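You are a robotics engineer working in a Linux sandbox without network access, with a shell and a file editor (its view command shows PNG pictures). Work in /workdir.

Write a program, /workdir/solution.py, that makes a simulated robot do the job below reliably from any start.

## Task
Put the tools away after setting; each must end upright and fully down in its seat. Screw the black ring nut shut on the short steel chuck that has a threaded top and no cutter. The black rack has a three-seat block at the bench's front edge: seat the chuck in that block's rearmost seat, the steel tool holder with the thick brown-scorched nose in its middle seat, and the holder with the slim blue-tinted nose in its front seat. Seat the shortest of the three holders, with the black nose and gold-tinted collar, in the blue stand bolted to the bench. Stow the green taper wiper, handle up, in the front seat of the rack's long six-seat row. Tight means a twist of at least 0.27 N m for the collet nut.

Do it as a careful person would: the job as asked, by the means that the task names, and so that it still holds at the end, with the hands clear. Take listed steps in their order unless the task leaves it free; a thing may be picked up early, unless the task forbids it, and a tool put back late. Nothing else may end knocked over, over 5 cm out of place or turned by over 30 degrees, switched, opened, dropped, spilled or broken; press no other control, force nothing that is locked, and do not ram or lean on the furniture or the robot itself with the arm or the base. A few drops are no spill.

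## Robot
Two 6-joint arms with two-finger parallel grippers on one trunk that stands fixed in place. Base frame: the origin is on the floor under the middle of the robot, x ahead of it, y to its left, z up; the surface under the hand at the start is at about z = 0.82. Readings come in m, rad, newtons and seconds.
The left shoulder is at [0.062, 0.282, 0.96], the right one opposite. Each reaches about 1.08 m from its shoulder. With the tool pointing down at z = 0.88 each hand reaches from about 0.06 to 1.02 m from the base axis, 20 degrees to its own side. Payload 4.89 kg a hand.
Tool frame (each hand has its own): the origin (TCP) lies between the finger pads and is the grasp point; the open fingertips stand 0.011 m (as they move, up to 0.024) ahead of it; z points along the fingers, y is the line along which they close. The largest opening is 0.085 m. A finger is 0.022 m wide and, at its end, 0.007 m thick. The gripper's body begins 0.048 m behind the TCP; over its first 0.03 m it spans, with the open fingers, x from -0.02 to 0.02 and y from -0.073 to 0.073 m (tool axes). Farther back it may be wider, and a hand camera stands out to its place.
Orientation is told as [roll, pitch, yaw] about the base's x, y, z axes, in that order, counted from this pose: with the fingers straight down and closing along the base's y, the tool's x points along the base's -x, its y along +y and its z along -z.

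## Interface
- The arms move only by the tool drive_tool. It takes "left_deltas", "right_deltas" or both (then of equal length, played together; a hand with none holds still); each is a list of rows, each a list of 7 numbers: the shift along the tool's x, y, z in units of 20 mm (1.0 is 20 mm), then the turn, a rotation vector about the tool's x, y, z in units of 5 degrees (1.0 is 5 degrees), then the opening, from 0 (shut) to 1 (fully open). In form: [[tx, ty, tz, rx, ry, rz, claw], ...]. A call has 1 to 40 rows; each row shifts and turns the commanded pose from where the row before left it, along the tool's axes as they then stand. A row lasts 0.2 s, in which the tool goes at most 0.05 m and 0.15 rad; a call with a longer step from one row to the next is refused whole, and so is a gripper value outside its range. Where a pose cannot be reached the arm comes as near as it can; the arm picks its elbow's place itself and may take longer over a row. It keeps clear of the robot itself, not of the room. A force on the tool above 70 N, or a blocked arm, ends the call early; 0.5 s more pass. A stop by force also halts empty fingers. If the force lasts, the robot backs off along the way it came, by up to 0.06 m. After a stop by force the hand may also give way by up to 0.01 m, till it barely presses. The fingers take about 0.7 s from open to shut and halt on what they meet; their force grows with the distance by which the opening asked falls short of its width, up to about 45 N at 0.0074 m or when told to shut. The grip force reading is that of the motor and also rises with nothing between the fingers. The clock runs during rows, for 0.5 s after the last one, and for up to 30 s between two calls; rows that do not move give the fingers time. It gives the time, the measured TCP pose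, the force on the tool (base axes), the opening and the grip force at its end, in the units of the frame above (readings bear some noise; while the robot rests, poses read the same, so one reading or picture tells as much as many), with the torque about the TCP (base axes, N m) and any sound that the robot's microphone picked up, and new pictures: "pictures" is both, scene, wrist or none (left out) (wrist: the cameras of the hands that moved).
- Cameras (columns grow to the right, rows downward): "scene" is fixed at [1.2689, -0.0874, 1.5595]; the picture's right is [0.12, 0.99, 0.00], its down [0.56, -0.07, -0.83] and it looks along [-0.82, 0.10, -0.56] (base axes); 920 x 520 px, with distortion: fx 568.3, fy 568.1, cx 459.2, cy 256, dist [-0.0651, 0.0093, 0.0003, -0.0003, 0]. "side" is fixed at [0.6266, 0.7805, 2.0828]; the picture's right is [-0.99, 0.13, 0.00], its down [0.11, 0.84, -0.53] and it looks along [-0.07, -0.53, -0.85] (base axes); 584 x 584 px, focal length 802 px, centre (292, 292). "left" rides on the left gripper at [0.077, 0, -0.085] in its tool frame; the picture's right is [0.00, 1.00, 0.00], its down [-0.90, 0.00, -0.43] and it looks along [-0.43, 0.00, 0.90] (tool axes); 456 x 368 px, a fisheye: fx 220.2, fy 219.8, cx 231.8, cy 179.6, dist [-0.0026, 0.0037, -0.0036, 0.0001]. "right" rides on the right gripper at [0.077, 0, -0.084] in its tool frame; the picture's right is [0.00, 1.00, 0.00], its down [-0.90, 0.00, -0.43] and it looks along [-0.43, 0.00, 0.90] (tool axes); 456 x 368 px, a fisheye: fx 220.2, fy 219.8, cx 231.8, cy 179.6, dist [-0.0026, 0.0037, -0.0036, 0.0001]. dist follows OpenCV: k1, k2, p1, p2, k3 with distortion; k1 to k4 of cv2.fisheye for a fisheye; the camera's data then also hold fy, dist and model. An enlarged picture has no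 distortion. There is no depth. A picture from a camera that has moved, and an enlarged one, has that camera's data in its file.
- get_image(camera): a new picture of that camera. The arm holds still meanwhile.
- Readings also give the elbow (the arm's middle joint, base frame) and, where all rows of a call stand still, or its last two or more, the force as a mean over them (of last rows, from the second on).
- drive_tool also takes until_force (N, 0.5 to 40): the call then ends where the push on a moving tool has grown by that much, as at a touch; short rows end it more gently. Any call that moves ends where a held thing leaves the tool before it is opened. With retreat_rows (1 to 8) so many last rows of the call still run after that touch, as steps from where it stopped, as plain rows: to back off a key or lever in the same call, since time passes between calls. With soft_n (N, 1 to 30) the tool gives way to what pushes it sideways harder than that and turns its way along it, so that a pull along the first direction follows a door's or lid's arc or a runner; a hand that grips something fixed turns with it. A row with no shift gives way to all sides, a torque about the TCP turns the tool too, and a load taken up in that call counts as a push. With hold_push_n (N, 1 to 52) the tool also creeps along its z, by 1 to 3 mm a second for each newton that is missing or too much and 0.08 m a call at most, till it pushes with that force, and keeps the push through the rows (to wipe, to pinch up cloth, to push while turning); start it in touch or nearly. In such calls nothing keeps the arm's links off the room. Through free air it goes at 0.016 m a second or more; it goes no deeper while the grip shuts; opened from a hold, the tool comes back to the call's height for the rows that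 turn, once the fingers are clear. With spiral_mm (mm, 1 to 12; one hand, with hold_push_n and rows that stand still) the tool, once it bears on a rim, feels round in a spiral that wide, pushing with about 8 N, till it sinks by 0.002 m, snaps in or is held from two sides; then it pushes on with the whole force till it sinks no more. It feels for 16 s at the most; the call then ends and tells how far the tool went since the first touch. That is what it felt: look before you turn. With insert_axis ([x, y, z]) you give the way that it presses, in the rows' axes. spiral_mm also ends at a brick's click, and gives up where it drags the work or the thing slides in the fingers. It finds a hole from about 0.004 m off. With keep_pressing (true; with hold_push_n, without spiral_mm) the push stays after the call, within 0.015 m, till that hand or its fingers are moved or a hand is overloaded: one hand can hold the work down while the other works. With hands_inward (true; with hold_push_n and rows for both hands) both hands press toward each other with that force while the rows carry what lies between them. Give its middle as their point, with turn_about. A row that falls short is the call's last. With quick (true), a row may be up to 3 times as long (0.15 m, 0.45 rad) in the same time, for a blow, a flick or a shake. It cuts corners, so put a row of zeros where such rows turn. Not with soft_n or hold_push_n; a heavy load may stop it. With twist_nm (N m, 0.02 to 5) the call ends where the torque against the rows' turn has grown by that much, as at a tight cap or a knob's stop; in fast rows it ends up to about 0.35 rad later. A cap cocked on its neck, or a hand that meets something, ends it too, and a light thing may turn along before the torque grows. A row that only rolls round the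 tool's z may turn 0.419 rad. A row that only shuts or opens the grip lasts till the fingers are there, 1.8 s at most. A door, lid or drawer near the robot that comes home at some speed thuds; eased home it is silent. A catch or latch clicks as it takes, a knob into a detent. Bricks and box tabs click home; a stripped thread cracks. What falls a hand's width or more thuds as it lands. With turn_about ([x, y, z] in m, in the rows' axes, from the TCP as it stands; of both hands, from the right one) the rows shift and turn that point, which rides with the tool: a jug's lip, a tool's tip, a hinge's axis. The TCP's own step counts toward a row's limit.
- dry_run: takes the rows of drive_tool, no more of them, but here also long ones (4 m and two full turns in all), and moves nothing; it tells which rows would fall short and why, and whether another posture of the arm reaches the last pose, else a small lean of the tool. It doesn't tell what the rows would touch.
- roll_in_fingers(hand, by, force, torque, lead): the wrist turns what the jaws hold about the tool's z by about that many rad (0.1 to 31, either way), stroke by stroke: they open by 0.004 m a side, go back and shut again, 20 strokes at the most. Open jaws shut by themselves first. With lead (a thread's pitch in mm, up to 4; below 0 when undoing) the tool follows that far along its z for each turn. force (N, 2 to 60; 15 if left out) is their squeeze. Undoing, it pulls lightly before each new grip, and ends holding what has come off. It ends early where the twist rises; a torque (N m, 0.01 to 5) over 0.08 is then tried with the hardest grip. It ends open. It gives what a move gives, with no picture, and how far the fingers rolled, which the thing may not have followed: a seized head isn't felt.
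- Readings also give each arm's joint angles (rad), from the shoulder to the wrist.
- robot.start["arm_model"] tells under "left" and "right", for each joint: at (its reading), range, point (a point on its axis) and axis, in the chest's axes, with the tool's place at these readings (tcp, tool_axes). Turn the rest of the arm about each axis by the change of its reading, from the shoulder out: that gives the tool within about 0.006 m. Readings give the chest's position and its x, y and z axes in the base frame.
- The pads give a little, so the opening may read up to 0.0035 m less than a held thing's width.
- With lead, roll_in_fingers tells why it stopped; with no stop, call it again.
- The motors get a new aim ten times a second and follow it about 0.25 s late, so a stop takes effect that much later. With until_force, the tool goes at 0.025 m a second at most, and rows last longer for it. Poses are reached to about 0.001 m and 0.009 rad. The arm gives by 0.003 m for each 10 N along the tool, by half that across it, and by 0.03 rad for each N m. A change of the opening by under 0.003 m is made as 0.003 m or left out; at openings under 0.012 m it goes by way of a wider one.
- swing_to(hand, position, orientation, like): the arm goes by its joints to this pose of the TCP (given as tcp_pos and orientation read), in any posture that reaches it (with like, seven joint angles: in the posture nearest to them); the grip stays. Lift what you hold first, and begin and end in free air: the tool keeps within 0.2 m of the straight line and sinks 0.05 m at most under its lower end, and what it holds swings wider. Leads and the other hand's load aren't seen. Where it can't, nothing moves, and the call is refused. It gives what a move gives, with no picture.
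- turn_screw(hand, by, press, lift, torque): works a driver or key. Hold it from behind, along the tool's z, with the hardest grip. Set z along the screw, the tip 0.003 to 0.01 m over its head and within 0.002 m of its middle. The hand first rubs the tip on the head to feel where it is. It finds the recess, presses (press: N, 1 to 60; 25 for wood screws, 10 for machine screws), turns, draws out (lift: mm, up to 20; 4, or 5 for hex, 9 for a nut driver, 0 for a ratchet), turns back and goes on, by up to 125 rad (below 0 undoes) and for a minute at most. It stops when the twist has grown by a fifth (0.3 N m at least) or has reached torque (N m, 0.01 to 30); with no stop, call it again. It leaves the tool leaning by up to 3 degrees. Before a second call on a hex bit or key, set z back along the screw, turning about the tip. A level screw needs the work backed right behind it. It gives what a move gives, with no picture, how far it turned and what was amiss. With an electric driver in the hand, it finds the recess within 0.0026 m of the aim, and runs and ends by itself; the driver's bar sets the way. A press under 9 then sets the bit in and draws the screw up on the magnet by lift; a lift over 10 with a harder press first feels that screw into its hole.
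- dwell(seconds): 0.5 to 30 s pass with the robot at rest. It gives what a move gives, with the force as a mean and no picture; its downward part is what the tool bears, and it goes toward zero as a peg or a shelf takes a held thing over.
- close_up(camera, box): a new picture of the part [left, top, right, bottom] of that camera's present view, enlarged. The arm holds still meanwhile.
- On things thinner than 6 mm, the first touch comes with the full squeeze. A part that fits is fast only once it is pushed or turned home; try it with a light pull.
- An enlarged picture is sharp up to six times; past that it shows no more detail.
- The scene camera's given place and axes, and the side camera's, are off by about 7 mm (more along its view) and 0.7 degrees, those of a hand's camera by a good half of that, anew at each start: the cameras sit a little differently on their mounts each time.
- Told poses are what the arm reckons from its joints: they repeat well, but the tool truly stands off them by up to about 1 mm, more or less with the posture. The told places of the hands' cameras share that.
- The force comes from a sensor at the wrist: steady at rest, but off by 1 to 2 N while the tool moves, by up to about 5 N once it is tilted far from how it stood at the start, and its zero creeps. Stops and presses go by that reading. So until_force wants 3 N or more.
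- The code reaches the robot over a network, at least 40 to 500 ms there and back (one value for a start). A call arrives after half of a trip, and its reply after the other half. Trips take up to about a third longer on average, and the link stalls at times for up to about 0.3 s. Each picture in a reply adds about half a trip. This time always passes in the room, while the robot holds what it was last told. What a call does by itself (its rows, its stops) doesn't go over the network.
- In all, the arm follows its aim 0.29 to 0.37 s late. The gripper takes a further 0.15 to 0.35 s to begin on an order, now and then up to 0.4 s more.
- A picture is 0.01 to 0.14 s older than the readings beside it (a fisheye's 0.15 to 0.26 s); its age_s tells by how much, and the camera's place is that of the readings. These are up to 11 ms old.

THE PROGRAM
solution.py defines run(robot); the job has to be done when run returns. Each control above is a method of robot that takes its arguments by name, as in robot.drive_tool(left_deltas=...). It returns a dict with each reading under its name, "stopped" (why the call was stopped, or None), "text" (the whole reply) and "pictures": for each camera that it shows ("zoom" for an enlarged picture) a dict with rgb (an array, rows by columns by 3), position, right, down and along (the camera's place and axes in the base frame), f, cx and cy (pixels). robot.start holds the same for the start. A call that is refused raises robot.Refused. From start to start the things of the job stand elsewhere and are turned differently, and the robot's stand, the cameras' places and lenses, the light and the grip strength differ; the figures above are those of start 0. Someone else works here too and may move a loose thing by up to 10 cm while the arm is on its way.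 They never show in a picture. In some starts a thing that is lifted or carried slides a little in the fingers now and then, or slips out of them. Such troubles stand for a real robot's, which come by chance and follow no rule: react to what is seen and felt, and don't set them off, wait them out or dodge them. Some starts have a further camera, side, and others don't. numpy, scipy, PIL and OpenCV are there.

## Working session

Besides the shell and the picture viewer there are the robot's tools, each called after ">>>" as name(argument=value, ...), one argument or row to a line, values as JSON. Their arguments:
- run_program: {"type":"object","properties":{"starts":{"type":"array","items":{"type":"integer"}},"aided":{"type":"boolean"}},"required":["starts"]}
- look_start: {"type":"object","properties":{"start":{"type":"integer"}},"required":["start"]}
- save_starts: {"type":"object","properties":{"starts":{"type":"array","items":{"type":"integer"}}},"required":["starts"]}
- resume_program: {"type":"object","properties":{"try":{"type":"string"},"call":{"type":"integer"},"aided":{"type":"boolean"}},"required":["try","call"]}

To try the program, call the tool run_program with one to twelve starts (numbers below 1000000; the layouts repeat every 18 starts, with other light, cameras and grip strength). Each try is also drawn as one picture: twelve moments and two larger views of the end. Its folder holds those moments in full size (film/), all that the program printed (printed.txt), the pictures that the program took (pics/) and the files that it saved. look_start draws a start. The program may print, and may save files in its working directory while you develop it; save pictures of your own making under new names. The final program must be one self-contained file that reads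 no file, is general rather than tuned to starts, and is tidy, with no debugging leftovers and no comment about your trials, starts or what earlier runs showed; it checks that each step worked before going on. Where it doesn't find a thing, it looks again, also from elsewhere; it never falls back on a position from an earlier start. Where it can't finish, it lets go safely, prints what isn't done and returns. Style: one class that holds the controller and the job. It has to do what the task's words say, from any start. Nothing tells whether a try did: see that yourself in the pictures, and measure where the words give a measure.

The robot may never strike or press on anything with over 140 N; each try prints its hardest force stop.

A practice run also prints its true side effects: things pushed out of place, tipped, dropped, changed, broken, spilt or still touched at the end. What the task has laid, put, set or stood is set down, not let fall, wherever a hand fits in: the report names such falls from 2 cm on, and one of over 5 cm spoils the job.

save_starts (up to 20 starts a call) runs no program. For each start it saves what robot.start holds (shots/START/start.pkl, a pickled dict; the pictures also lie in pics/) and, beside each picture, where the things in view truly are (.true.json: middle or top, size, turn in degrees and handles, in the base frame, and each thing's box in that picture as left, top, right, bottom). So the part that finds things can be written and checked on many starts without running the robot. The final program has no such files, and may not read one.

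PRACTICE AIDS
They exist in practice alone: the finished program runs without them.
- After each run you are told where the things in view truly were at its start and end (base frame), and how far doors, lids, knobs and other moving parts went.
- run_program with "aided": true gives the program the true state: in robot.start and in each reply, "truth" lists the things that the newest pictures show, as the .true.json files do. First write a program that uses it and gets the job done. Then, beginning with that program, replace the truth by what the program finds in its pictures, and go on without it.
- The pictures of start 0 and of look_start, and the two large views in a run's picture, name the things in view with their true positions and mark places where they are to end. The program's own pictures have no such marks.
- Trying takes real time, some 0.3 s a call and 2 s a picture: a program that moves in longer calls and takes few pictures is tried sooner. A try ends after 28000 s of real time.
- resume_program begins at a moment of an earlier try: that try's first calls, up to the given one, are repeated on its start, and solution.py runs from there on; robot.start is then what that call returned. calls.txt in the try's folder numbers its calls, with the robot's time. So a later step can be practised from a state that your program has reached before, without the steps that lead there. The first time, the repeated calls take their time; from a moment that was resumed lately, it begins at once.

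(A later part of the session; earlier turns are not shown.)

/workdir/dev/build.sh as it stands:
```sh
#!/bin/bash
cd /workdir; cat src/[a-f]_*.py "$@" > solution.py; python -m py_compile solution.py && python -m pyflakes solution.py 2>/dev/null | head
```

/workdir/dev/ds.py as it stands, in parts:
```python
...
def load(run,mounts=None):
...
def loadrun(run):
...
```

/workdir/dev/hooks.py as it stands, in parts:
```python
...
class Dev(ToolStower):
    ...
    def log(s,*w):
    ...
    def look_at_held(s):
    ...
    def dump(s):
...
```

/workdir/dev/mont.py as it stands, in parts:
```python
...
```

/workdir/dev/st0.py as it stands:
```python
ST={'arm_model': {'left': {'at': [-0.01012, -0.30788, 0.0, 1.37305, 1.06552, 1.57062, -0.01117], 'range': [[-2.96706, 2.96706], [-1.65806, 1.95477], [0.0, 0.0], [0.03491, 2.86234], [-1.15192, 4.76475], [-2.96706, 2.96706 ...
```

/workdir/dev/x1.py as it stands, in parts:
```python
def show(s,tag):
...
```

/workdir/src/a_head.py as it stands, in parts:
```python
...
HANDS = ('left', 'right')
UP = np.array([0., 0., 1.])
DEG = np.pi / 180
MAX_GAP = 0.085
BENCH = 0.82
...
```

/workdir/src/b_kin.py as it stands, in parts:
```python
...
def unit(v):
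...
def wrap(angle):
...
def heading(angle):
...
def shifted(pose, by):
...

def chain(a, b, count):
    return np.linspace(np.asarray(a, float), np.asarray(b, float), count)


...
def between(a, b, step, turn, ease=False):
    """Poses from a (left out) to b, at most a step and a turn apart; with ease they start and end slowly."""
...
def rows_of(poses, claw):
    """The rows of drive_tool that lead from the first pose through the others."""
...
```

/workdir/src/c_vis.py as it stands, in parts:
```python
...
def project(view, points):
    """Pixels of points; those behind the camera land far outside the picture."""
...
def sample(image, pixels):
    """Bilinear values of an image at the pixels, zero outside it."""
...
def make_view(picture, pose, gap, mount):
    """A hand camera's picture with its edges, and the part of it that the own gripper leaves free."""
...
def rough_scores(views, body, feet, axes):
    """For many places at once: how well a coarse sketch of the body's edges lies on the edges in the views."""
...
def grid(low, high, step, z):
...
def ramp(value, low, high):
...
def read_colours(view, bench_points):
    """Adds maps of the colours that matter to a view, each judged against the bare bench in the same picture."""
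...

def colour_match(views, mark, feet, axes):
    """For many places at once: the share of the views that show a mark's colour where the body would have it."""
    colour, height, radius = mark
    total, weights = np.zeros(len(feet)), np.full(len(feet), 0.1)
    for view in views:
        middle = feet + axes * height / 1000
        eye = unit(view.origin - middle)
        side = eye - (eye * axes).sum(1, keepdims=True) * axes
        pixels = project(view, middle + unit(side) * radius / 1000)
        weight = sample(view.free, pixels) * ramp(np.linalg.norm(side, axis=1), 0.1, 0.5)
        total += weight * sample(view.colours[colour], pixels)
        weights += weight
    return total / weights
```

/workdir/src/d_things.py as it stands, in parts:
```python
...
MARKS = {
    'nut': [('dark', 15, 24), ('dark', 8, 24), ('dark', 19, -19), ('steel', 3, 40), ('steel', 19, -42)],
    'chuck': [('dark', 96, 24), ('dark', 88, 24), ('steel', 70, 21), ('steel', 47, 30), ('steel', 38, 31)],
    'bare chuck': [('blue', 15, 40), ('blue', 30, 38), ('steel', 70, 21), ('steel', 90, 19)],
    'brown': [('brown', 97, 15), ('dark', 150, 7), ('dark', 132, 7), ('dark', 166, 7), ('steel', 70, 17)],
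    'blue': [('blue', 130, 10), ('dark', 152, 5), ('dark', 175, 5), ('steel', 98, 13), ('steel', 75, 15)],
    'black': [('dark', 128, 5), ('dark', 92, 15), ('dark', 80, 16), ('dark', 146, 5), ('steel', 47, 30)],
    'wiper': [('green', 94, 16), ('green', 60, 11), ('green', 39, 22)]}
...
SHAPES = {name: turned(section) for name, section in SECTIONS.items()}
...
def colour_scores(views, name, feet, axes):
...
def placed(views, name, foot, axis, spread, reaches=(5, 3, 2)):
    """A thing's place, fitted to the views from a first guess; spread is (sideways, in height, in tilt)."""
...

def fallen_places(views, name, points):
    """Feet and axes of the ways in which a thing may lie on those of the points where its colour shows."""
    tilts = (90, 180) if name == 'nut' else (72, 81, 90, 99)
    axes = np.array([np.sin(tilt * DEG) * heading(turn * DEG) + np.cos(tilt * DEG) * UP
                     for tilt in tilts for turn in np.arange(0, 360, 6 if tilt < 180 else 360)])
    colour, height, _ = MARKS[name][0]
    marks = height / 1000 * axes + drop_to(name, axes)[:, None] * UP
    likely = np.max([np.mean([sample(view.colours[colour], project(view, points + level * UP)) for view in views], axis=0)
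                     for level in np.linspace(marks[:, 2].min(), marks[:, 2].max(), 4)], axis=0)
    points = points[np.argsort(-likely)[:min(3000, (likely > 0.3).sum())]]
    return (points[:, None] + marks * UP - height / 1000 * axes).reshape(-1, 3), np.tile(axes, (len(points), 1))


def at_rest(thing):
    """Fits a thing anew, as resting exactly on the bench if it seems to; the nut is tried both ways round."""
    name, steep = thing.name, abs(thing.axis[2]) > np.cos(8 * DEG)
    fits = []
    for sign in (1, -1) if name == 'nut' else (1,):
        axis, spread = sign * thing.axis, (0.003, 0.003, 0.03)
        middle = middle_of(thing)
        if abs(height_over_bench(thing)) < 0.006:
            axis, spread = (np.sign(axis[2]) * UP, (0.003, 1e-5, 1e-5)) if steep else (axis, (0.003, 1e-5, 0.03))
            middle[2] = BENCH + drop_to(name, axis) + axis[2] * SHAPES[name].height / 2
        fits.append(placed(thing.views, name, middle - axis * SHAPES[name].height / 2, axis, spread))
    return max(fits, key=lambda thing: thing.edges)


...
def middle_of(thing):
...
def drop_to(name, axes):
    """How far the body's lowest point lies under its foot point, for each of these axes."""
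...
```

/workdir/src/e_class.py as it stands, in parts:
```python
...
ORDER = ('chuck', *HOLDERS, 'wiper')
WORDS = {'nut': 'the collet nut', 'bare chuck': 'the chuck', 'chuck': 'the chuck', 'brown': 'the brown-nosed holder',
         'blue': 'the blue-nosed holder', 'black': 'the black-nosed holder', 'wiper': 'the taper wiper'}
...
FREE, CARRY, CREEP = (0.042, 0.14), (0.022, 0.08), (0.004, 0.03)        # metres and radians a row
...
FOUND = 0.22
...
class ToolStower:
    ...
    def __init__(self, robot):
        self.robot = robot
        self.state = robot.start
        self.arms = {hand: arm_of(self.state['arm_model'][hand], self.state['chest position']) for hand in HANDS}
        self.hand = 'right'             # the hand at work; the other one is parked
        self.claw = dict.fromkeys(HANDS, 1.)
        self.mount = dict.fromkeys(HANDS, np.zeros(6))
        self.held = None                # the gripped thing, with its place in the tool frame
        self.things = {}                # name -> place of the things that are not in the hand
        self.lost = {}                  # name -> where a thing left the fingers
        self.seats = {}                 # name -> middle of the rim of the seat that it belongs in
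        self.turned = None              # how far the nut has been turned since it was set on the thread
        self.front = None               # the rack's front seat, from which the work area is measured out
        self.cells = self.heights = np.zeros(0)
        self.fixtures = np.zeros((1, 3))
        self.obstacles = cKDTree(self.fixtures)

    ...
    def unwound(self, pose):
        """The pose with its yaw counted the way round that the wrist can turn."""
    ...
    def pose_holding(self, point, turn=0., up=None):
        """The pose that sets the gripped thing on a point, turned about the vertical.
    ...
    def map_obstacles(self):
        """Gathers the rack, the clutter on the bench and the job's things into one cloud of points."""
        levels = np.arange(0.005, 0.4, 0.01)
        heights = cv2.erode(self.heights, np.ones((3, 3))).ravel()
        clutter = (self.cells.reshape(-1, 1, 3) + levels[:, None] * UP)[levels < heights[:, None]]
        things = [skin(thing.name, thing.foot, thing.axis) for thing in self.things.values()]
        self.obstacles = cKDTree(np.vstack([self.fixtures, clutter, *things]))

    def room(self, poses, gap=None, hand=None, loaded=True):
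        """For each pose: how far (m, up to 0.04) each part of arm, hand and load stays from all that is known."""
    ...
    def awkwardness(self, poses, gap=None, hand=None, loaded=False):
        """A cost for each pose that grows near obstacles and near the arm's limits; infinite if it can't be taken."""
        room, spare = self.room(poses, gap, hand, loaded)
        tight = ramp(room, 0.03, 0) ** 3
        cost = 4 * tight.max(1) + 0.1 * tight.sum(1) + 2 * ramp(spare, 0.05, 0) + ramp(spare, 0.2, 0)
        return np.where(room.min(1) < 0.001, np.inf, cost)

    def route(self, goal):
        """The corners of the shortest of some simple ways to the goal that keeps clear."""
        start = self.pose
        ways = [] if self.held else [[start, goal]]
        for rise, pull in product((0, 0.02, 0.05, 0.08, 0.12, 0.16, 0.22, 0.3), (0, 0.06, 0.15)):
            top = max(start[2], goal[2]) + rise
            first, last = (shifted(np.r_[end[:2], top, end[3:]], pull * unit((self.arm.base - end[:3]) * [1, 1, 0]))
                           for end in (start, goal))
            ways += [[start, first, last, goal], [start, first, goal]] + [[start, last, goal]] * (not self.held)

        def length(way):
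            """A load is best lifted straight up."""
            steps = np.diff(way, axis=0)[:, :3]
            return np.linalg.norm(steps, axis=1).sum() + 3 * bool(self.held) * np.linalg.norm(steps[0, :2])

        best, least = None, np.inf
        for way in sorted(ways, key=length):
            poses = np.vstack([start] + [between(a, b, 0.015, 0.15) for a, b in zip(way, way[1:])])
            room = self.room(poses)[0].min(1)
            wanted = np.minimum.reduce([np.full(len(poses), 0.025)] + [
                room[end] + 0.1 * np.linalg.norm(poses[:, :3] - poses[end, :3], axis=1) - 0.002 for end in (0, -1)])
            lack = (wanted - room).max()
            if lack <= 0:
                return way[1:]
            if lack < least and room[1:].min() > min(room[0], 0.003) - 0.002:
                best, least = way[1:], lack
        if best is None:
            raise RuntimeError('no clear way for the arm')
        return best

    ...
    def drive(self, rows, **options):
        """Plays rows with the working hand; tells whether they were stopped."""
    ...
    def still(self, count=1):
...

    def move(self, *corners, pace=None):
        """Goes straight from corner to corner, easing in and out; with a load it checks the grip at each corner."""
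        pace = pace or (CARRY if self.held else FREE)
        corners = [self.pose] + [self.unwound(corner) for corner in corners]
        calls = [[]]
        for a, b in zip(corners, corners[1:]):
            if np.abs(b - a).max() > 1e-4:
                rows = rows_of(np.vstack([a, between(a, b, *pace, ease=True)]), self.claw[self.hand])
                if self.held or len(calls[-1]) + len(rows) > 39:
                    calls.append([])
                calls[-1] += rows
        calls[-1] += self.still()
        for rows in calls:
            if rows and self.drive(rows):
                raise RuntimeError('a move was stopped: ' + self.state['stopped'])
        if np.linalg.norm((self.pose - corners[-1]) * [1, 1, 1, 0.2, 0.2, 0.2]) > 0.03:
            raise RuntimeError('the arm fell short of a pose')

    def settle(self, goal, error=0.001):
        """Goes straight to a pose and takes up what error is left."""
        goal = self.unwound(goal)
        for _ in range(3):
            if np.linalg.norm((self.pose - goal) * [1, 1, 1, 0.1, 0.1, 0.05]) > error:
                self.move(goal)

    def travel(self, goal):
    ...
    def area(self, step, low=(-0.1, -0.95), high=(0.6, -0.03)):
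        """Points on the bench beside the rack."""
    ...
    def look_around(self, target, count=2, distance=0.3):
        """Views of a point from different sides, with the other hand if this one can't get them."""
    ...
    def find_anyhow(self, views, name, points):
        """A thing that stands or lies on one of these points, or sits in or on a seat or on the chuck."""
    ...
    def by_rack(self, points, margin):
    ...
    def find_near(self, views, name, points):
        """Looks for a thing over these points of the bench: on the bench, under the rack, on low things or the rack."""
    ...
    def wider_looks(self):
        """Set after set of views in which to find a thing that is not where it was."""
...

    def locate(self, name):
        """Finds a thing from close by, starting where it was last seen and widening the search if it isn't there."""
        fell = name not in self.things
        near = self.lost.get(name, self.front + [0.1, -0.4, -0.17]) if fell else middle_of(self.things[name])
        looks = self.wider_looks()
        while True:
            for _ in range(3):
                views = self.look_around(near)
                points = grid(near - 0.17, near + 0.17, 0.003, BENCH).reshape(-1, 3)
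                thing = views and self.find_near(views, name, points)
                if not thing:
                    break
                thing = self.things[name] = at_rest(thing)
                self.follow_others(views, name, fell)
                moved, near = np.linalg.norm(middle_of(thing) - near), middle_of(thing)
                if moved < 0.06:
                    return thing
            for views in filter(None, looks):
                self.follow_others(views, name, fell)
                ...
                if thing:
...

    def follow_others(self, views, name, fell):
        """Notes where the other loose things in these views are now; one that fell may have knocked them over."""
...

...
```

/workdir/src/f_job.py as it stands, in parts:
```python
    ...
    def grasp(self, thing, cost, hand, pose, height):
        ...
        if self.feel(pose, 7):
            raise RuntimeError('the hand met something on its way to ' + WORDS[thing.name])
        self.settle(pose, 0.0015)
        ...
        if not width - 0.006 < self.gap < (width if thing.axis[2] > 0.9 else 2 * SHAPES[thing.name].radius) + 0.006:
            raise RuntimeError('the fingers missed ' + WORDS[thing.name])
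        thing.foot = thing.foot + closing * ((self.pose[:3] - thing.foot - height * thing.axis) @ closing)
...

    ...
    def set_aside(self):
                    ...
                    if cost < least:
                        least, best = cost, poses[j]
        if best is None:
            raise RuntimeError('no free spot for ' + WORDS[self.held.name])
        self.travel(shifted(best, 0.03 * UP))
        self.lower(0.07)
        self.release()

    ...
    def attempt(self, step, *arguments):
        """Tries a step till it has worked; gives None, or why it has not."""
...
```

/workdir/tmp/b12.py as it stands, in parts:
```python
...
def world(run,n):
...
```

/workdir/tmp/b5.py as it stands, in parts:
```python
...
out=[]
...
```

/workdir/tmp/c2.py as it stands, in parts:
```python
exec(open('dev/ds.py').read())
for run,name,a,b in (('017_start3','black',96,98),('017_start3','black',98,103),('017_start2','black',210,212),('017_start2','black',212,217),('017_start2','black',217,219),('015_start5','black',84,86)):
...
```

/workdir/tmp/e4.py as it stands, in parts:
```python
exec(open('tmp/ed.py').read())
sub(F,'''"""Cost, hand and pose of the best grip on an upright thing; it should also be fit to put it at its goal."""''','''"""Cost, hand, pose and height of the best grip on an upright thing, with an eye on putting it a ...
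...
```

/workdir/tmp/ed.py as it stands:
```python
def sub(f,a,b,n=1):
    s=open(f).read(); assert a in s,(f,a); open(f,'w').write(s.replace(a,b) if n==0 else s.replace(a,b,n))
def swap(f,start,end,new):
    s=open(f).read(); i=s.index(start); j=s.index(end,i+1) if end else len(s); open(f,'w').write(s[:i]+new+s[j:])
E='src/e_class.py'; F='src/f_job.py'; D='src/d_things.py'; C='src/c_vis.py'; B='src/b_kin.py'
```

View /workdir/tmp/o.png

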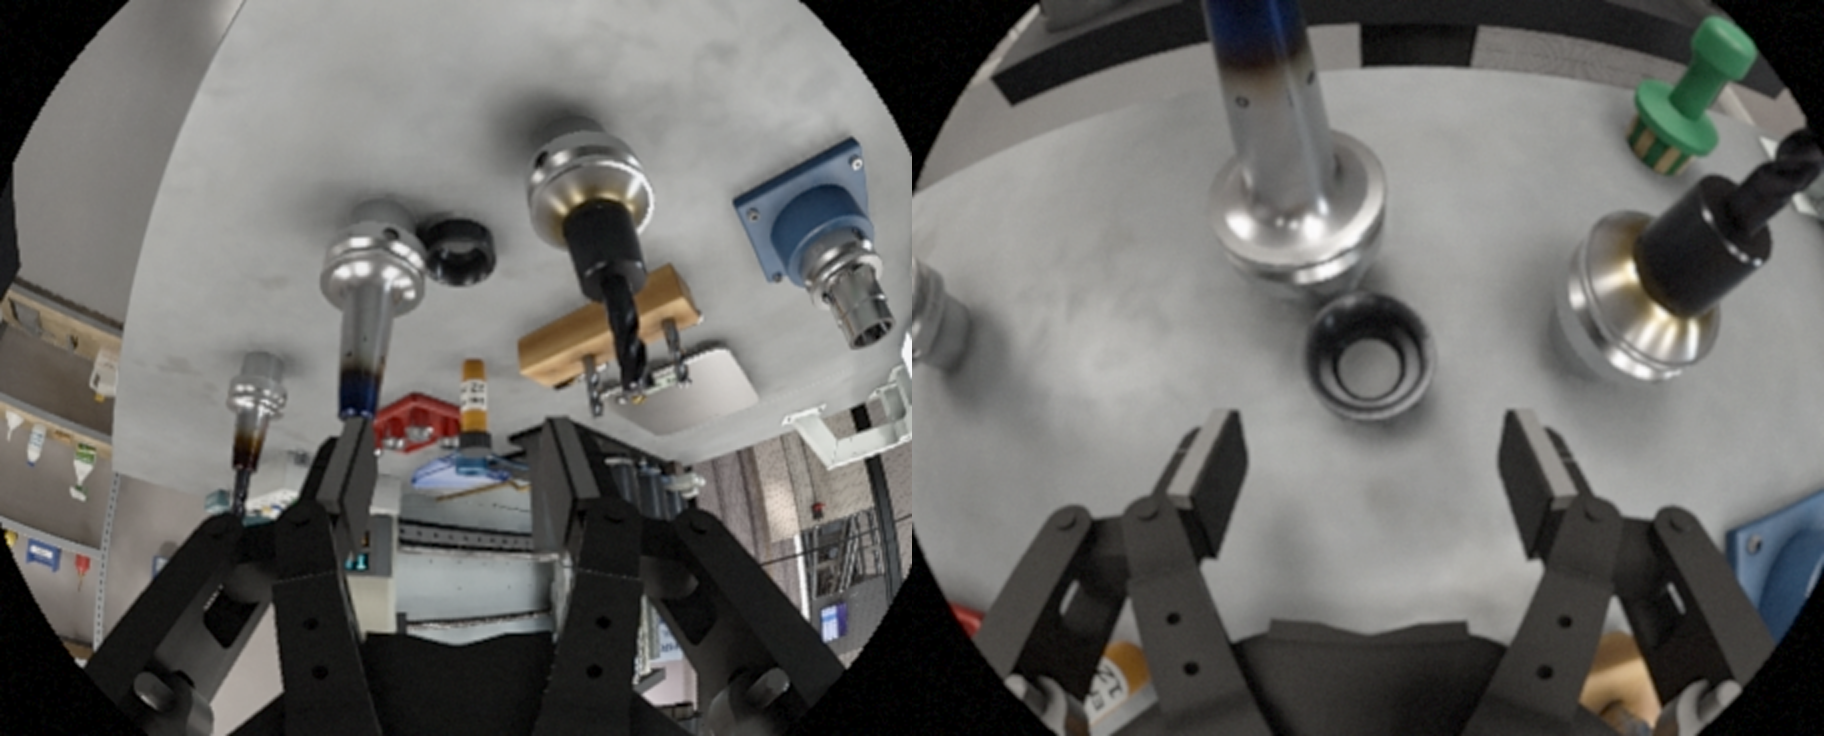

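```bash
cd /workdir; cp -r src tmp/src_bak017; cat > tmp/e20.py <<'E'
exec(open('tmp/ed.py').read())
# --- glint-proof colours for lying things
swap(C,'def colour_match(',None,'''def colour_match(views, mark, feet, axes):
    """For many places at once: the share of the views that show a mark's colour where the body would have it.

    A body that lies mirrors the lamps along its middle, so there its flanks count too.
    """
    colour, height, radius = mark
    total, weights = np.zeros(len(feet)), np.full(len(feet), 0.1)
    middle = feet + axes * height / 1000
    flanks = (0, -0.8, 0.8) if (np.abs(axes[:, 2]) < 0.7).any() else (0,)
    for view in views:
        eye = unit(view.origin - middle)
        side = eye - (eye * axes).sum(1, keepdims=True) * axes
        pixels = project(view, middle + unit(np.array([side + flank * np.cross(axes, side) for flank in flanks]))
                         * radius / 1000)
        weight = sample(view.free, pixels[0]) * ramp(np.linalg.norm(side, axis=1), 0.1, 0.5)
        total += weight * sample(view.colours[colour], pixels).max(0)
        weights += weight
    return total / weights
''')
sub(D,"'black': [('dark', 128, 5), ('dark', 92, 15), ","'black': [('dark', 92, 15), ('dark', 128, 5), ")
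sub(D,"""    likely = np.max([np.mean([sample(view.colours[colour], project(view, points + level * UP)) for view in views], axis=0)
                     for level in np.linspace(marks[:, 2].min(), marks[:, 2].max(), 4)], axis=0)
""","""    levels = np.linspace(marks[:, 2].min(), marks[:, 2].max(), 4)[:, None, None] * UP
    likely = np.mean([sample(cv2.morphologyEx(view.colours[colour], cv2.MORPH_CLOSE, np.ones((7, 7))),
                             project(view, points + levels)) for view in views], axis=0).max(0)
""")
E
python tmp/e20.py; dev/build.sh dev/hooks.py; cat dev/st0.py | head -c 600
cat > tmp/c5.py <<'E'
import glob,os
exec(open('tmp/b12.py').read().split("if __name__")[0])
def getv(s,v):
    w=make_view(v['pic'],v['pose'],v['gap'],s.mount[v['hand']]); read_colours(w,s.area(0.01,(-0.06,-0.8),(0.4,-0.1))); return w
cases=[]
for d in sorted(glob.glob('runs/01[3-7]_*')):
    if not os.path.exists(d+'/world.pkl'): continue
    V=pickle.load(open(d+'/views.pkl','rb')); seen=set()
    for i,v in enumerate(V[:-1]):
        if v['tag']=='look_around<locate' and V[i+1]['tag']==v['tag'] and V[i-1]['tag']!=v['tag']:
            for name in ('chuck','brown','blue','black','wiper','nut'):
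                t=V[i+1]['T'].get(name)
                if t and 60<t['tilt']<120 and 0.83<t['centre'][2]<0.86 and not (name=='nut' and 'chuck' in V[i+1]['things']):
                    c=np.array(t['centre']); key=(name,*np.round(c[:2],1))
                    ok=all(np.dot(unit(c-u['pic']['position']),u['pic']['along'])>0.75 for u in V[i:i+2])
                    if ok and key not in seen: seen.add(key); cases.append((d[5:],i,name,c))
pickle.dump(cases,open('tmp/lying.pkl','wb')); print(len(cases))
E
python tmp/c5.py
cat > tmp/c6.py <<'E'
exec(open('tmp/c5.py').read().split('cases=[]')[0])
cases=pickle.load(open('tmp/lying.pkl','rb'))[int(sys.argv[1])::2]
for run,i,name,c in cases:
    V=pickle.load(open(f'runs/{run}/views.pkl','rb')); s=world(run,V[i]['n']); views=[getv(s,v) for v in V[i:i+2]]
    s.things.pop(name,None)
    p=grid(c-0.17,c+0.17,0.003,BENCH).reshape(-1,3); t0=time.time()
    t=s.find_near(views,name,p); dt=time.time()-t0
    s.things['x']=SimpleNamespace(name=name,foot=c-0.06*UP,axis=UP) if not t else t
    FOUND0=FOUND; FOUND=0.05; f=s.find_anyhow(views,name,p); FOUND=FOUND0
    print(run,i,name,'MISS' if not t else 'err %.0f tilt %.0f e%.2f s%.2f'%(np.linalg.norm(middle_of(t)-c)*1000,np.degrees(np.arccos(t.axis[2])),t.edges,t.score),'| false %.2f'%(f.score if f else 0),'%.0fs'%dt,flush=True)
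E
(OMP_NUM_THREADS=1 python tmp/c6.py 0 > tmp/c6a.txt &  OMP_NUM_THREADS=1 python tmp/c6.py 1 > tmp/c6b.txt; wait); cat tmp/c6a.txt tmp/c6b.txt | sort -k3,3
```

```text
ST={'arm_model': {'left': {'at': [-0.01012, -0.30788, 0.0, 1.37305, 1.06552, 1.57062, -0.01117], 'range': [[-2.96706, 2.96706], [-1.65806, 1.95477], [0.0, 0.0], [0.03491, 2.86234], [-1.15192, 4.76475], [-2.96706, 2.96706], [-3.05433, 3.05433]], 'point': [[0.06, 0.42, 0.0], [0.0614, 0.282, 0.0], [0.0614, 0.282, 0.0], [-0.0687, 0.4117, 0.405], [0.2742, 0.4152, 0.5949], [0.2755, 0.2882, 0.5949], [0.3756, 0.2892, 0.4949]], 'axis': [[0.0, 0.0, -1.0], [-0.0102, 0.9999, 0.0], [0.0, 0.0, 0.0], [-0.0102, 0.9999, 0.0], [0.0102, -0.9999, 0.0], [0.9999, 0.0102, 0.0002], [-0.0002, 0.0001, 1.0]], 'slides':49
017_start12 104 black err 1 tilt 90 e0.48 s0.38 | false 0.20 4s
017_start2 210 black MISS | false 0.11 13s
017_start3 129 black err 1 tilt 90 e0.50 s0.48 | false 0.11 4s
015_start0 72 blue err 1 tilt 90 e0.49 s0.45 | false 0.10 1s
015_start3 73 blue err 2 tilt 90 e0.53 s0.51 | false 0.13 1s
015_start5 66 blue err 2 tilt 90 e0.47 s0.40 | false 0.17 2s
015_start7 86 blue err 2 tilt 90 e0.45 s0.42 | false 0.22 3s
017_start12 85 blue err 1 tilt 90 e0.46 s0.39 | false 0.10 2s
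017_start2 182 blue MISS | false 0.15 8s
017_start2 188 blue err 2 tilt 90 e0.43 s0.37 | false 0.08 1s
017_start7 91 blue err 2 tilt 83 e0.49 s0.40 | false 0.09 1s
017_start9 80 blue err 3 tilt 90 e0.48 s0.44 | false 0.16 1s
017_start9 98 blue err 2 tilt 90 e0.44 s0.41 | false 0.11 1s
015_start0 54 brown err 1 tilt 102 e0.44 s0.42 | false 0.11 1s
015_start3 48 brown err 1 tilt 102 e0.47 s0.44 | false 0.09 5s
015_start5 48 brown err 2 tilt 102 e0.47 s0.41 | false 0.17 4s
017_start12 67 brown err 1 tilt 90 e0.49 s0.43 | false 0.12 4s
017_start2 123 brown err 2 tilt 90 e0.40 s0.37 | false 0.12 1s
017_start2 129 brown err 2 tilt 91 e0.42 s0.40 | false 0.12 3s
017_start2 141 brown err 2 tilt 91 e0.40 s0.38 | false 0.07 3s
017_start2 153 brown err 3 tilt 92 e0.37 s0.34 | false 0.08 4s
017_start3 60 brown err 1 tilt 91 e0.51 s0.40 | false 0.14 4s
017_start9 62 brown err 2 tilt 91 e0.42 s0.38 | false 0.10 4s
014_start4 42 chuck MISS | false 0.15 15s
015_start7 43 chuck err 5 tilt 91 e0.52 s0.49 | false 0.17 5s
016_start16 30 chuck err 4 tilt 90 e0.47 s0.44 | false 0.11 3s
017_start2 53 chuck err 6 tilt 91 e0.37 s0.36 | false 0.19 4s
017_start7 46 chuck err 3 tilt 90 e0.44 s0.42 | false 0.12 4s
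017_start7 57 chuck err 5 tilt 90 e0.58 s0.55 | false 0.15 5s
017_start9 36 chuck err 18 tilt 95 e0.27 s0.25 | false 0.14 5s
017_start9 46 chuck err 5 tilt 90 e0.49 s0.47 | false 0.09 3s
014_start2 33 nut err 1 tilt 89 e0.62 s0.57 | false 0.26 2s
014_start2 68 nut err 1 tilt 92 e0.49 s0.47 | false 0.26 2s
014_start4 63 nut err 45 tilt 89 e0.28 s0.25 | false 0.18 2s
015_start7 43 nut err 2 tilt 91 e0.55 s0.53 | false 0.30 2s
016_start16 37 nut err 1 tilt 92 e0.47 s0.45 | false 0.41 1s
017_start2 32 nut err 3 tilt 90 e0.52 s0.49 | false 0.31 1s
017_start2 53 nut err 2 tilt 92 e0.40 s0.38 | false 0.30 1s
017_start3 34 nut err 1 tilt 89 e0.61 s0.58 | false 0.32 1s
017_start7 32 nut err 2 tilt 91 e0.59 s0.55 | false 0.36 2s
017_start7 53 nut err 1 tilt 91 e0.58 s0.55 | false 0.28 1s
017_start9 36 nut err 190 tilt 90 e0.34 s0.30 | false 0.29 2s
015_start0 102 wiper err 1 tilt 90 e0.51 s0.48 | false 0.13 2s
015_start3 105 wiper err 2 tilt 102 e0.50 s0.46 | false 0.12 2s
017_start12 123 wiper MISS | false 0.11 4s
017_start12 146 wiper err 1 tilt 77 e0.56 s0.54 | false 0.12 2s
017_start3 129 wiper err 2 tilt 90 e0.46 s0.44 | false 0.11 2s
017_start3 135 wiper err 1 tilt 91 e0.49 s0.47 | false 0.09 2s
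017_start9 127 wiper err 1 tilt 77 e0.61 s0.58 | false 0.15 1s
```

```bash
cd /workdir; python tmp/c2.py 2>&1 | grep -v "^{"; cat > tmp/c7.py <<'E'
exec(open('dev/ds.py').read())
ims=[]
for run,i,name in (('017_start2',182,'blue'),('017_start12',123,'wiper'),('014_start4',42,'chuck'),('017_start9',36,'chuck')):
    W,V,get=loadrun(run)
    for k in (i,i+1):
        w=get(k); im=(255*(w.rgb[...,::-1]/255)**0.7).astype('u1').copy(); cv2.putText(im,f"{run} {k}",(3,14),0,0.5,(0,255,255))
        p=project(w,np.array(V[i+1]['T'][name]['centre'])); cv2.circle(im,tuple(int(x) for x in p),4,(0,0,255),1); ims.append(im)
    print(V[i]['T'][name],V[i+1]['T'][name])
cv2.imwrite('tmp/o.png',np.vstack([np.hstack(ims[k::2]) for k in (0,1)]))
E
python tmp/c7.py
```

```text
 TRUE rough 0.47 edges 0.48 [-0.916  0.402 -0.009] marks [0.95, 0.82, 0.95, 0.84, 0.95] col 0.90
  nearest cand 0.002785397534569364
   017_start3 black [ 0.001  0.001 -0.   ] [-0.915  0.403 -0.009] 0.48 0.43 3.8s
 TRUE rough 0.44 edges 0.44 [-0.915  0.403 -0.009] marks [0.98, 0.85, 0.98, 0.84, 0.98] col 0.92
  nearest cand 0.002833086462808921
   017_start3 black [0.001 0.001 0.   ] [-0.915  0.404 -0.011] 0.45 0.41 7.0s
 TRUE rough 0.42 edges 0.43 [ 0.255  0.967 -0.008] marks [0.95, 0.37, 0.95, 0.26, 0.95] col 0.64
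  nearest cand 0.006399458857398761
   017_start2 black [-0.128  0.133 -0.006] [ 0.85   0.474 -0.232] 0.23 0.20 3.4s
 TRUE rough 0.42 edges 0.38 [ 0.265  0.963 -0.044] marks [0.97, 0.32, 0.85, 0.38, 0.98] col 0.64
  nearest cand 0.010424751422925472
   017_start2 black [-0.136  0.066  0.004] [-0.24  -0.907  0.347] 0.21 0.15 8.9s
 TRUE rough 0.35 edges 0.47 [0.257 0.966 0.   ] marks [0.95, 0.48, 0.95, 0.49, 0.95] col 0.73
  nearest cand 0.006307133799503413
   017_start2 black [-0.151  0.034  0.001] [-0.935 -0.333  0.126] 0.14 0.13 3.7s
 TRUE rough 0.48 edges 0.51 [ 0.276 -0.961 -0.007] marks [0.95, 0.89, 0.6, 0.89, 0.95] col 0.84
  nearest cand 0.004783782197984787
   015_start5 black [ 0.     0.001 -0.001] [ 0.278 -0.961 -0.011] 0.51 0.43 1.6s
{'name': 'tool holder', 'centre': [0.739, -0.04, 0.852], 'size': [0.063, 0.063, 0.185], 'yaw': 132.0, 'tilt': 90, 'foot_top_z': [0.81, 0.893]} {'name': 'tool holder', 'centre': [0.739, -0.04, 0.852], 'size': [0.063, 0.063, 0.185], 'yaw': 132.0, 'tilt': 90, 'foot_top_z': [0.81, 0.893]}
{'name': 'taper wiper', 'centre': [0.532, 0.157, 0.855], 'size': [0.06, 0.06, 0.107], 'yaw': 99.0, 'tilt': 76, 'foot_top_z': [0.812, 0.897]} {'name': 'taper wiper', 'centre': [0.532, 0.157, 0.855], 'size': [0.06, 0.06, 0.107], 'yaw': 99.0, 'tilt': 76, 'foot_top_z': [0.812, 0.897]}
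{'name': 'collet chuck', 'centre': [0.622, 0.235, 0.852], 'size': [0.063, 0.063, 0.098], 'yaw': 43.0, 'tilt': 90, 'foot_top_z': [0.818, 0.885]} {'name': 'collet chuck', 'centre': [0.622, 0.235, 0.852], 'size': [0.063, 0.063, 0.098], 'yaw': 43.0, 'tilt': 90, 'foot_top_z': [0.818, 0.885]}
{'name': 'collet chuck', 'centre': [0.928, 0.138, 0.852], 'size': [0.063, 0.063, 0.098], 'yaw': 104.0, 'tilt': 90, 'foot_top_z': [0.81, 0.893]} {'name': 'collet chuck', 'centre': [0.928, 0.138, 0.852], 'size': [0.063, 0.063, 0.098], 'yaw': 104.0, 'tilt': 90, 'foot_top_z': [0.81, 0.893]}
```

View /workdir/tmp/o.png

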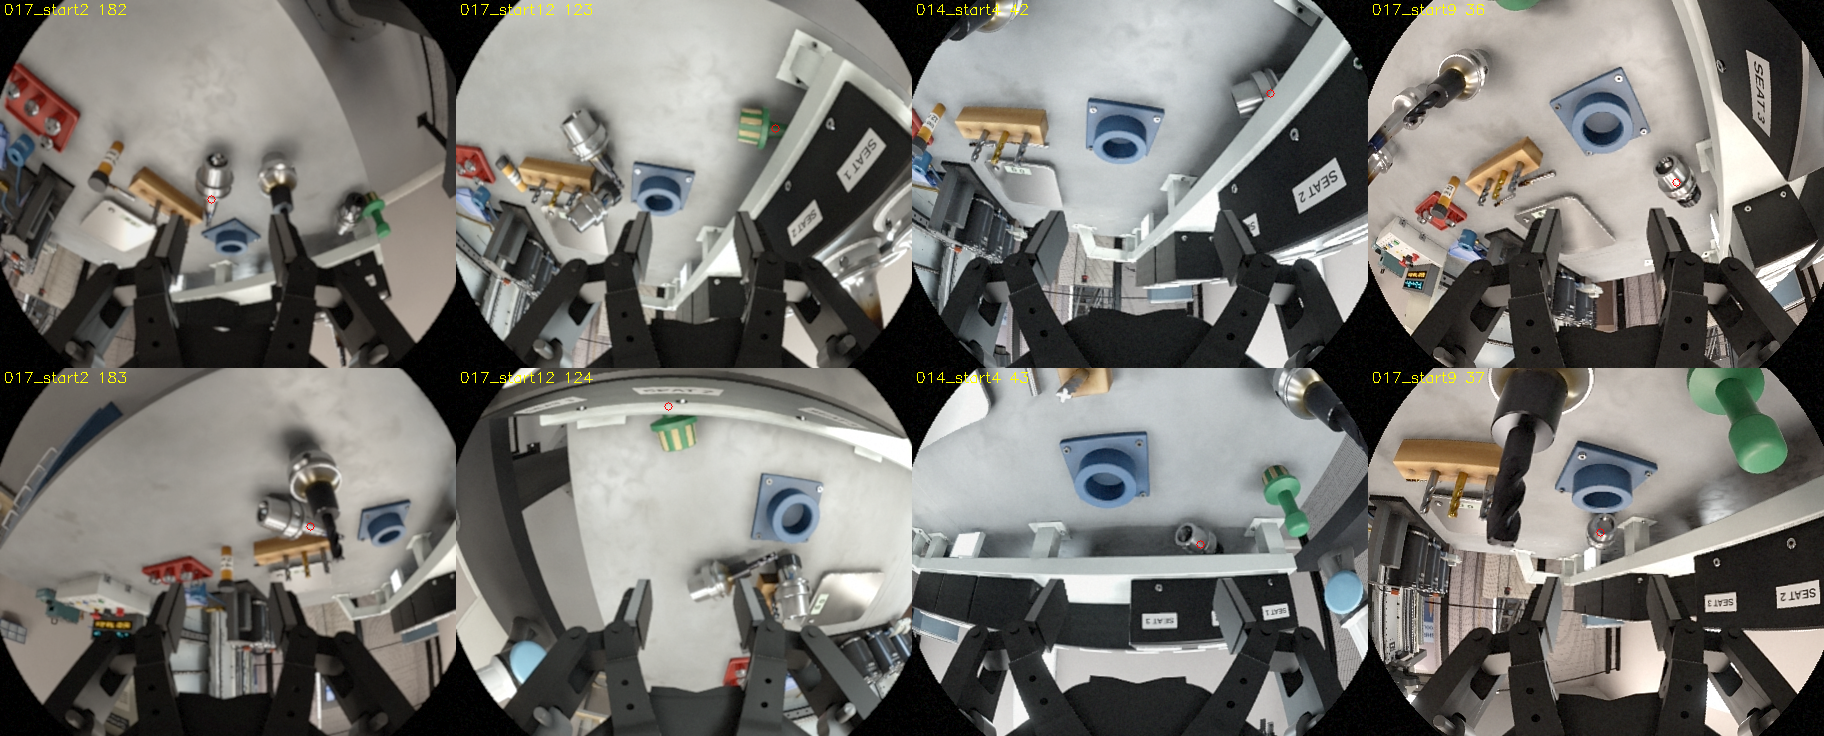

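```bash
cd /workdir; cat > tmp/c8.py <<'E'
exec(open('dev/ds.py').read())
for run,name,a,b in (('017_start2','black',210,212),('017_start2','black',212,217),('017_start2','black',217,219),('017_start3','black',98,103)):
    W,V,get=loadrun(run); views=[get(i) for i in range(a,b)]; c=np.array(V[a+1]['T'][name]['centre']); t0=time.time()
    axes=heading(np.arange(0,360,3)*DEG); feet=c-axes*0.077
    r=rough_scores(views,SHAPES[name],feet,axes); i=r.argmax()
    t=placed(views,name,feet[i],axes[i],(0.003,0.003,0.05))
    p=grid(c-0.17,c+0.17,0.003,BENCH).reshape(-1,3) if b-a==2 else grid(W['front'][:2]+(-0.075,-0.95),W['front'][:2]+(0.6,0.25),0.004,BENCH).reshape(-1,3)
    levels=np.linspace(0.02,0.04,4)[:,None,None]*UP
    for nm,fn in (('raw',lambda v:v.colours['dark']),('close',lambda v:cv2.morphologyEx(v.colours['dark'], cv2.MORPH_CLOSE, np.ones((7, 7)))),
       ('busy',lambda v:cv2.morphologyEx(v.colours['dark'], cv2.MORPH_CLOSE, np.ones((7, 7)))*ramp(cv2.GaussianBlur(v.busy,(0,0),4),0.05,0.3))):
        likely=np.mean([sample(fn(v),project(v,p+levels)) for v in views],axis=0).max(0)
        k=np.linalg.norm((p-t.foot-0.092*t.axis)[:,:2],axis=1).argmin(); print('  ',nm,'likely %.2f rank %d of %d'%(likely[k],(likely>=likely[k]).sum(),len(p)))
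    k=np.linalg.norm((p-t.foot-0.092*t.axis)[:,:2],axis=1)<0.004
    f,ax=fallen_places(views,name,p); col=colour_scores(views,name,f,ax); print('  n>0',(col>0).sum(),'n>0.6',(col>0.6).sum(), 'busy at flange',[round(float(sample(v.busy,project(v,(t.foot+0.045*t.axis)[None]))[0]),2) for v in views])
E
python tmp/c8.py
```

```text
   raw likely 0.56 rank 2256 of 12996
   close likely 0.65 rank 2004 of 12996
   busy likely 0.65 rank 1938 of 12996
  n>0 535380 n>0.6 262741 busy at flange [0.83, 0.6]
   raw likely 0.50 rank 7201 of 51170
   close likely 0.61 rank 4634 of 51170
   busy likely 0.61 rank 4504 of 51170
  n>0 708633 n>0.6 580543 busy at flange [0.81, 0.93, 0.94, 0.92, 0.87]
   raw likely 1.00 rank 655 of 12996
   close likely 1.00 rank 719 of 12996
   busy likely 1.00 rank 280 of 12996
  n>0 616957 n>0.6 400401 busy at flange [0.65, 0.88]
   raw likely 0.62 rank 4788 of 51170
   close likely 0.91 rank 2858 of 51170
   busy likely 0.91 rank 2497 of 51170
  n>0 712438 n>0.6 619307 busy at flange [0.7, 0.88, 0.91, 0.88, 0.93]
```

```bash
cd /workdir; cat > tmp/c9.py <<'E'
exec(open('tmp/c5.py').read().split('cases=[]')[0])
def busyness(views,name,feet,axes,n=6):
    pts=feet+axes*np.linspace(0.1,0.9,n)[:,None,None]*SHAPES[name].height
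    tot=0;wt=0.5
    for v in views:
        px=project(v,pts); f=sample(v.free,px); tot=tot+(f*sample(v.busy,px)).sum(0); wt=wt+f.sum(0)
    return tot/wt
for run,name,a,b in (('017_start2','black',210,212),('017_start2','black',212,217),('017_start2','black',217,219),('017_start3','black',98,103),('017_start3','black',96,98),('017_start12','black',106,111)):
    V=pickle.load(open(f'runs/{run}/views.pkl','rb')); s=world(run,V[a]['n']); views=[getv(s,v) for v in V[a:b]]
    c=np.array(V[a+1]['T'][name]['centre']); t0=time.time()
    axes=heading(np.arange(0,360,3)*DEG); feet=c-axes*0.077
    r=rough_scores(views,SHAPES[name],feet,axes); i=r.argmax()
    t=placed(views,name,feet[i],axes[i],(0.003,0.003,0.05))
    p=grid(c-0.17,c+0.17,0.003,BENCH).reshape(-1,3) if b-a==2 else s.area(0.004,high=(0.6,0.25))
    p=p[p[:,0]>s.front[0]-0.075]
    p=p[s.obstacles.query(p+0.03*UP)[0]>0.015]; p=p[~s.by_rack(p,-0.02)]
    f,ax=fallen_places(views,name,p); col=colour_scores(views,name,f,ax); bz=busyness(views,name,f,ax)
    d=np.linalg.norm(f-t.foot,axis=1)+0.1*np.linalg.norm(ax-t.axis,axis=1); k=np.flatnonzero(d<0.012)
    print(run,a,c,'near',len(k),'of',len(f),'rank col',len(k) and (col>col[k].max()).sum(),'rank col*busy',len(k) and ((col*bz)>(col*bz)[k].max()).sum(), len(k) and bz[k].max(),'%.1fs'%(time.time()-t0))
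E
python tmp/c9.py
```

```text
017_start2 210 [0.664 0.145 0.852] near 0 of 547200 rank col 0 rank col*busy 0 0 3.0s
017_start2 212 [0.664 0.145 0.852] near 0 of 720000 rank col 0 rank col*busy 0 0 7.6s
017_start2 217 [0.664 0.145 0.852] near 0 of 720000 rank col 0 rank col*busy 0 0 3.5s
017_start3 98 [0.481 0.099 0.852] near 24 of 720000 rank col 5669 rank col*busy 65 0.8342961 6.8s
017_start3 96 [0.481 0.099 0.852] near 42 of 670080 rank col 2976 rank col*busy 2 0.78244424 3.5s
017_start12 106 [ 0.641 -0.089  0.852] near 19 of 720000 rank col 22653 rank col*busy 1091 0.87601346 7.5s
```

```bash
cd /workdir; cat > tmp/e21.py <<'E'
exec(open('tmp/ed.py').read())
swap(D,'def fallen_places(','def at_rest(','''def fallen_places(views, name, points):
    """Feet and axes of the ways in which a thing may lie on the points where its colour and many edges show."""
    tilts = (90, 180) if name == 'nut' else (72, 81, 90, 99)
    axes = np.array([np.sin(tilt * DEG) * heading(turn * DEG) + np.cos(tilt * DEG) * UP
                     for tilt in tilts for turn in np.arange(0, 360, 6 if tilt < 180 else 360)])
    colour, height, _ = MARKS[name][0]
    marks = height / 1000 * axes + drop_to(name, axes)[:, None] * UP
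    levels = np.linspace(marks[:, 2].min(), marks[:, 2].max(), 4)[:, None, None] * UP
    likely = mean_over(views, [cv2.morphologyEx(view.colours[colour], cv2.MORPH_CLOSE, np.ones((7, 7)))
                               for view in views], points + levels).max(0)
    points = points[np.argsort(-likely)[:min(5000, (likely > 0.3).sum())]]
    feet = (points[:, None] + marks * UP - height / 1000 * axes).reshape(-1, 3)
    axes = np.tile(axes, (len(points), 1))
    busy = sum(mean_over(views, [view.busy for view in views], feet + share * SHAPES[name].height * axes)
               for share in (0.1, 0.3, 0.55, 0.85))
    best = np.argsort(-busy)[:100000]
    return feet[best], axes[best]


''')
sub(C,'def colour_match(','''def mean_over(views, images, points):
    """The mean of the values that these maps, one for each view, have where the points show."""
    total, weights = 0., 0.1
    for view, image in zip(views, images):
        pixels = project(view, points)
        free = sample(view.free, pixels)
        total, weights = total + free * sample(image, pixels), weights + free
    return total / weights


def colour_match(''')
E
python tmp/e21.py; dev/build.sh dev/hooks.py
cat > tmp/c10.py <<'E'
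exec(open('tmp/c5.py').read().split('cases=[]')[0])
for run,name,a,b in (('017_start2','black',210,212),('017_start2','black',212,217),('017_start2','black',217,219),('017_start3','black',98,103),('017_start3','black',96,98),('017_start12','black',106,111)):
    V=pickle.load(open(f'runs/{run}/views.pkl','rb')); s=world(run,V[a]['n']); views=[getv(s,v) for v in V[a:b]]
    c=np.array(V[a+1]['T'][name]['centre']); t0=time.time()
    p=grid(c-0.17,c+0.17,0.003,BENCH).reshape(-1,3) if b-a==2 else s.area(0.004,high=(0.6,0.25))
    t=s.find_near(views,name,p)
    print(run,a,'MISS' if not t else 'err %.0f tilt %.0f e%.2f s%.2f'%(np.linalg.norm(middle_of(t)-c)*1000,np.degrees(np.arccos(t.axis[2])),t.edges,t.score),t and middle_of(t),'%.0fs'%(time.time()-t0),flush=True)
E
python tmp/c10.py
```

```text
017_start2 210 err 2 tilt 91 e0.43 s0.28 [0.663 0.144 0.851] 3s
017_start2 212 err 649 tilt 87 e0.30 s0.22 [ 1.023 -0.395  0.842] 7s
017_start2 217 MISS None 10s
017_start3 98 err 1 tilt 91 e0.44 s0.40 [0.482 0.1   0.852] 9s
017_start3 96 err 2 tilt 91 e0.48 s0.43 [0.482 0.1   0.852] 2s
017_start12 106 err 495 tilt 84 e0.30 s0.27 [ 0.925 -0.495  0.844] 6s
```

```bash
cd /workdir; cat > tmp/e22.py <<'E'
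exec(open('tmp/ed.py').read())
swap(E,'    def locate(self, name):','    def follow_others(','''    def guesses(self, name):
        """Places at which to look for a thing from close by: where it was last, then what wider views suggest."""
        fell = name not in self.things
        yield self.lost.get(name, self.front + [0.1, -0.4, -0.17]) if fell else middle_of(self.things[name])
        points = self.area(0.004, high=(0.6, 0.25))
        strips = np.array_split(points[np.argsort(points[:, 1])], 4)
        for views in filter(None, self.wider_looks()):
            self.follow_others(views, name, fell)
            found = filter(None, (self.find_near(views, name, strip) for strip in strips))
            yield from map(middle_of, sorted(found, key=lambda thing: -thing.score))

    def locate(self, name):
        """Finds a thing from close by."""
        fell = name not in self.things
        for near in self.guesses(name):
            for _ in range(3):
                views = self.look_around(near)
                thing = views and self.find_near(views, name, grid(near - 0.17, near + 0.17, 0.003, BENCH).reshape(-1, 3))
                if not thing:
                    break
                thing = self.things[name] = at_rest(thing)
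                self.follow_others(views, name, fell)
                if np.linalg.norm(middle_of(thing) - near) < 0.06:
                    return thing
                near = middle_of(thing)
        self.things.pop(name, None)
        raise LookupError(WORDS[name] + ' was not found')

''')
swap(E,'    def move(self, *corners','    def settle(','''    def move(self, *corners, pace=None):
        """Goes straight from corner to corner, easing in and out. Where it gets stuck it goes back a little."""
        pace = pace or (CARRY if self.held else FREE)
        corners = [self.pose] + [self.unwound(corner) for corner in corners]
        for a, b in zip(corners, corners[1:]):
            if np.abs(b - a).max() < 1e-4:
                continue
            poses = np.vstack([a, between(a, b, *pace, ease=True)])
            if self.drive(rows_of(poses, self.claw[self.hand]) + self.still()) or apart(self.pose, b) > 0.03:
                mishap = self.snagged('the arm got stuck on its way')
                for i in range(1, len(poses))[:apart(poses, self.pose).argmin() + 1][:-5:-1]:
                    self.drive(rows_of(poses[[i, i - 1]], self.claw[self.hand]))
                raise mishap

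''')
sub(E,'''        return np.where(room.min(1) < 0.001, np.inf, cost)
''','''        return np.where(room.min(1) < 0.001, np.inf, cost + 8 * self.near_snags(poses, hand))

    def snagged(self, why):
        """Notes the hand's pose as one to keep away from; gives the error to raise."""
        self.snags[self.hand].append(self.pose)
        return RuntimeError(why)

    def near_snags(self, poses, hand=None):
        return sum((ramp(apart(poses, snag), 0.1, 0.03) for snag in self.snags[hand or self.hand]), np.zeros(len(poses)))
''')
sub(E,'''            lack = (wanted - room).max()
''','''            snags = self.near_snags(poses)
            lack = max((wanted - room).max(), 0.02 * (snags.max() - max(snags[0], snags[-1]) - 0.5))
''')
sub(E,"""        self.seats = {}     ""","""        self.snags = {hand: [] for hand in HANDS}       # poses in which a hand got stuck
        self.seats = {}     """)
sub(E,'''        heights = cv2.erode(self.heights, np.ones((3, 3))).ravel()
''','''        core = cv2.erode(self.heights, np.ones((3, 3)))
        heights = np.where(core > 0.03, cv2.dilate(self.heights, np.ones((3, 3))) + 0.015, core).ravel()
''')
sub(B,'''def chain(a, b, count):''','''def apart(a, b):
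    """How far poses are from each other, in metres, with a radian counted as 0.2 m."""
    return np.hypot(np.linalg.norm((a - b)[..., :3], axis=-1), 0.2 * np.linalg.norm(wrap(a - b)[..., 3:], axis=-1))


def chain(a, b, count):''')
sub(F,"raise RuntimeError('the hand met something on its way to '","raise self.snagged('the hand met something on its way to '")
sub(F,"raise RuntimeError('the fingers missed '","raise self.snagged('the fingers missed '")
sub(F,"""                        least, best = cost, poses[j]
        if best is None:
            raise RuntimeError('no free spot for ' + WORDS[self.held.name])
        self.travel(shifted(best, 0.03 * UP))
""","""                        least, best, spot = cost, poses[j], spots[i]
        if best is None:
            raise RuntimeError('no free spot for ' + WORDS[self.held.name])
        self.travel(shifted(best, 0.03 * UP))
        if up is None:
            self.look_at_held()
            self.settle(self.pose_holding(spot + 0.03 * UP), 0.003)
""")
E
python tmp/e22.py; dev/build.sh dev/hooks.py
cat > dev/resume.py <<'E'


def run(robot):
    RUN,N,STEP=RESUME
    exec(open('/workdir/dev/st0.py').read(),globals())
    W=pickle.load(open(f'/workdir/runs/{RUN}/world.pkl','rb')); V=pickle.load(open(f'/workdir/runs/{RUN}/views.pkl','rb'))
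    v=[v for v in V if v['n']<=N][-1]
    for k in ('arm_model','chest position'): robot.start.setdefault(k,ST[k])
    d=Dev(robot); d.__dict__.update(W); d.hand=v['hand']
    d.claw={h:min(1,robot.start[h+'_finger_gap']/MAX_GAP) for h in HANDS}
    d.things={k:SimpleNamespace(name=k,foot=t['foot'],axis=t['axis']) for k,t in v['things'].items()}
    for n in ORDER+('nut',):
        if n in v['T']: d.lost[n]=np.array(v['T'][n]['centre'])
    d.map_obstacles()
    try: print(d.attempt(*eval(STEP)))
    except Exception: print(traceback.format_exc()[-700:]); d.log(traceback.format_exc())
    finally: d.dump(); print('; '.join(d.short)[-900:])
E
echo "RESUME=('017_start2',413,'(d.stow,\"brown\")')" > tmp/r.py; dev/build.sh dev/hooks.py dev/resume.py tmp/r.py; sed -n 410,416p runs/017_start2/calls.txt | cut -c1-150
```

```text
410 959.0 s drive_tool
411 959.2 s get_image
412 963.1 s drive_tool
413 963.3 s get_image
414 967.3 s drive_tool
415 972.2 s drive_tool
416 972.4 s get_image
```

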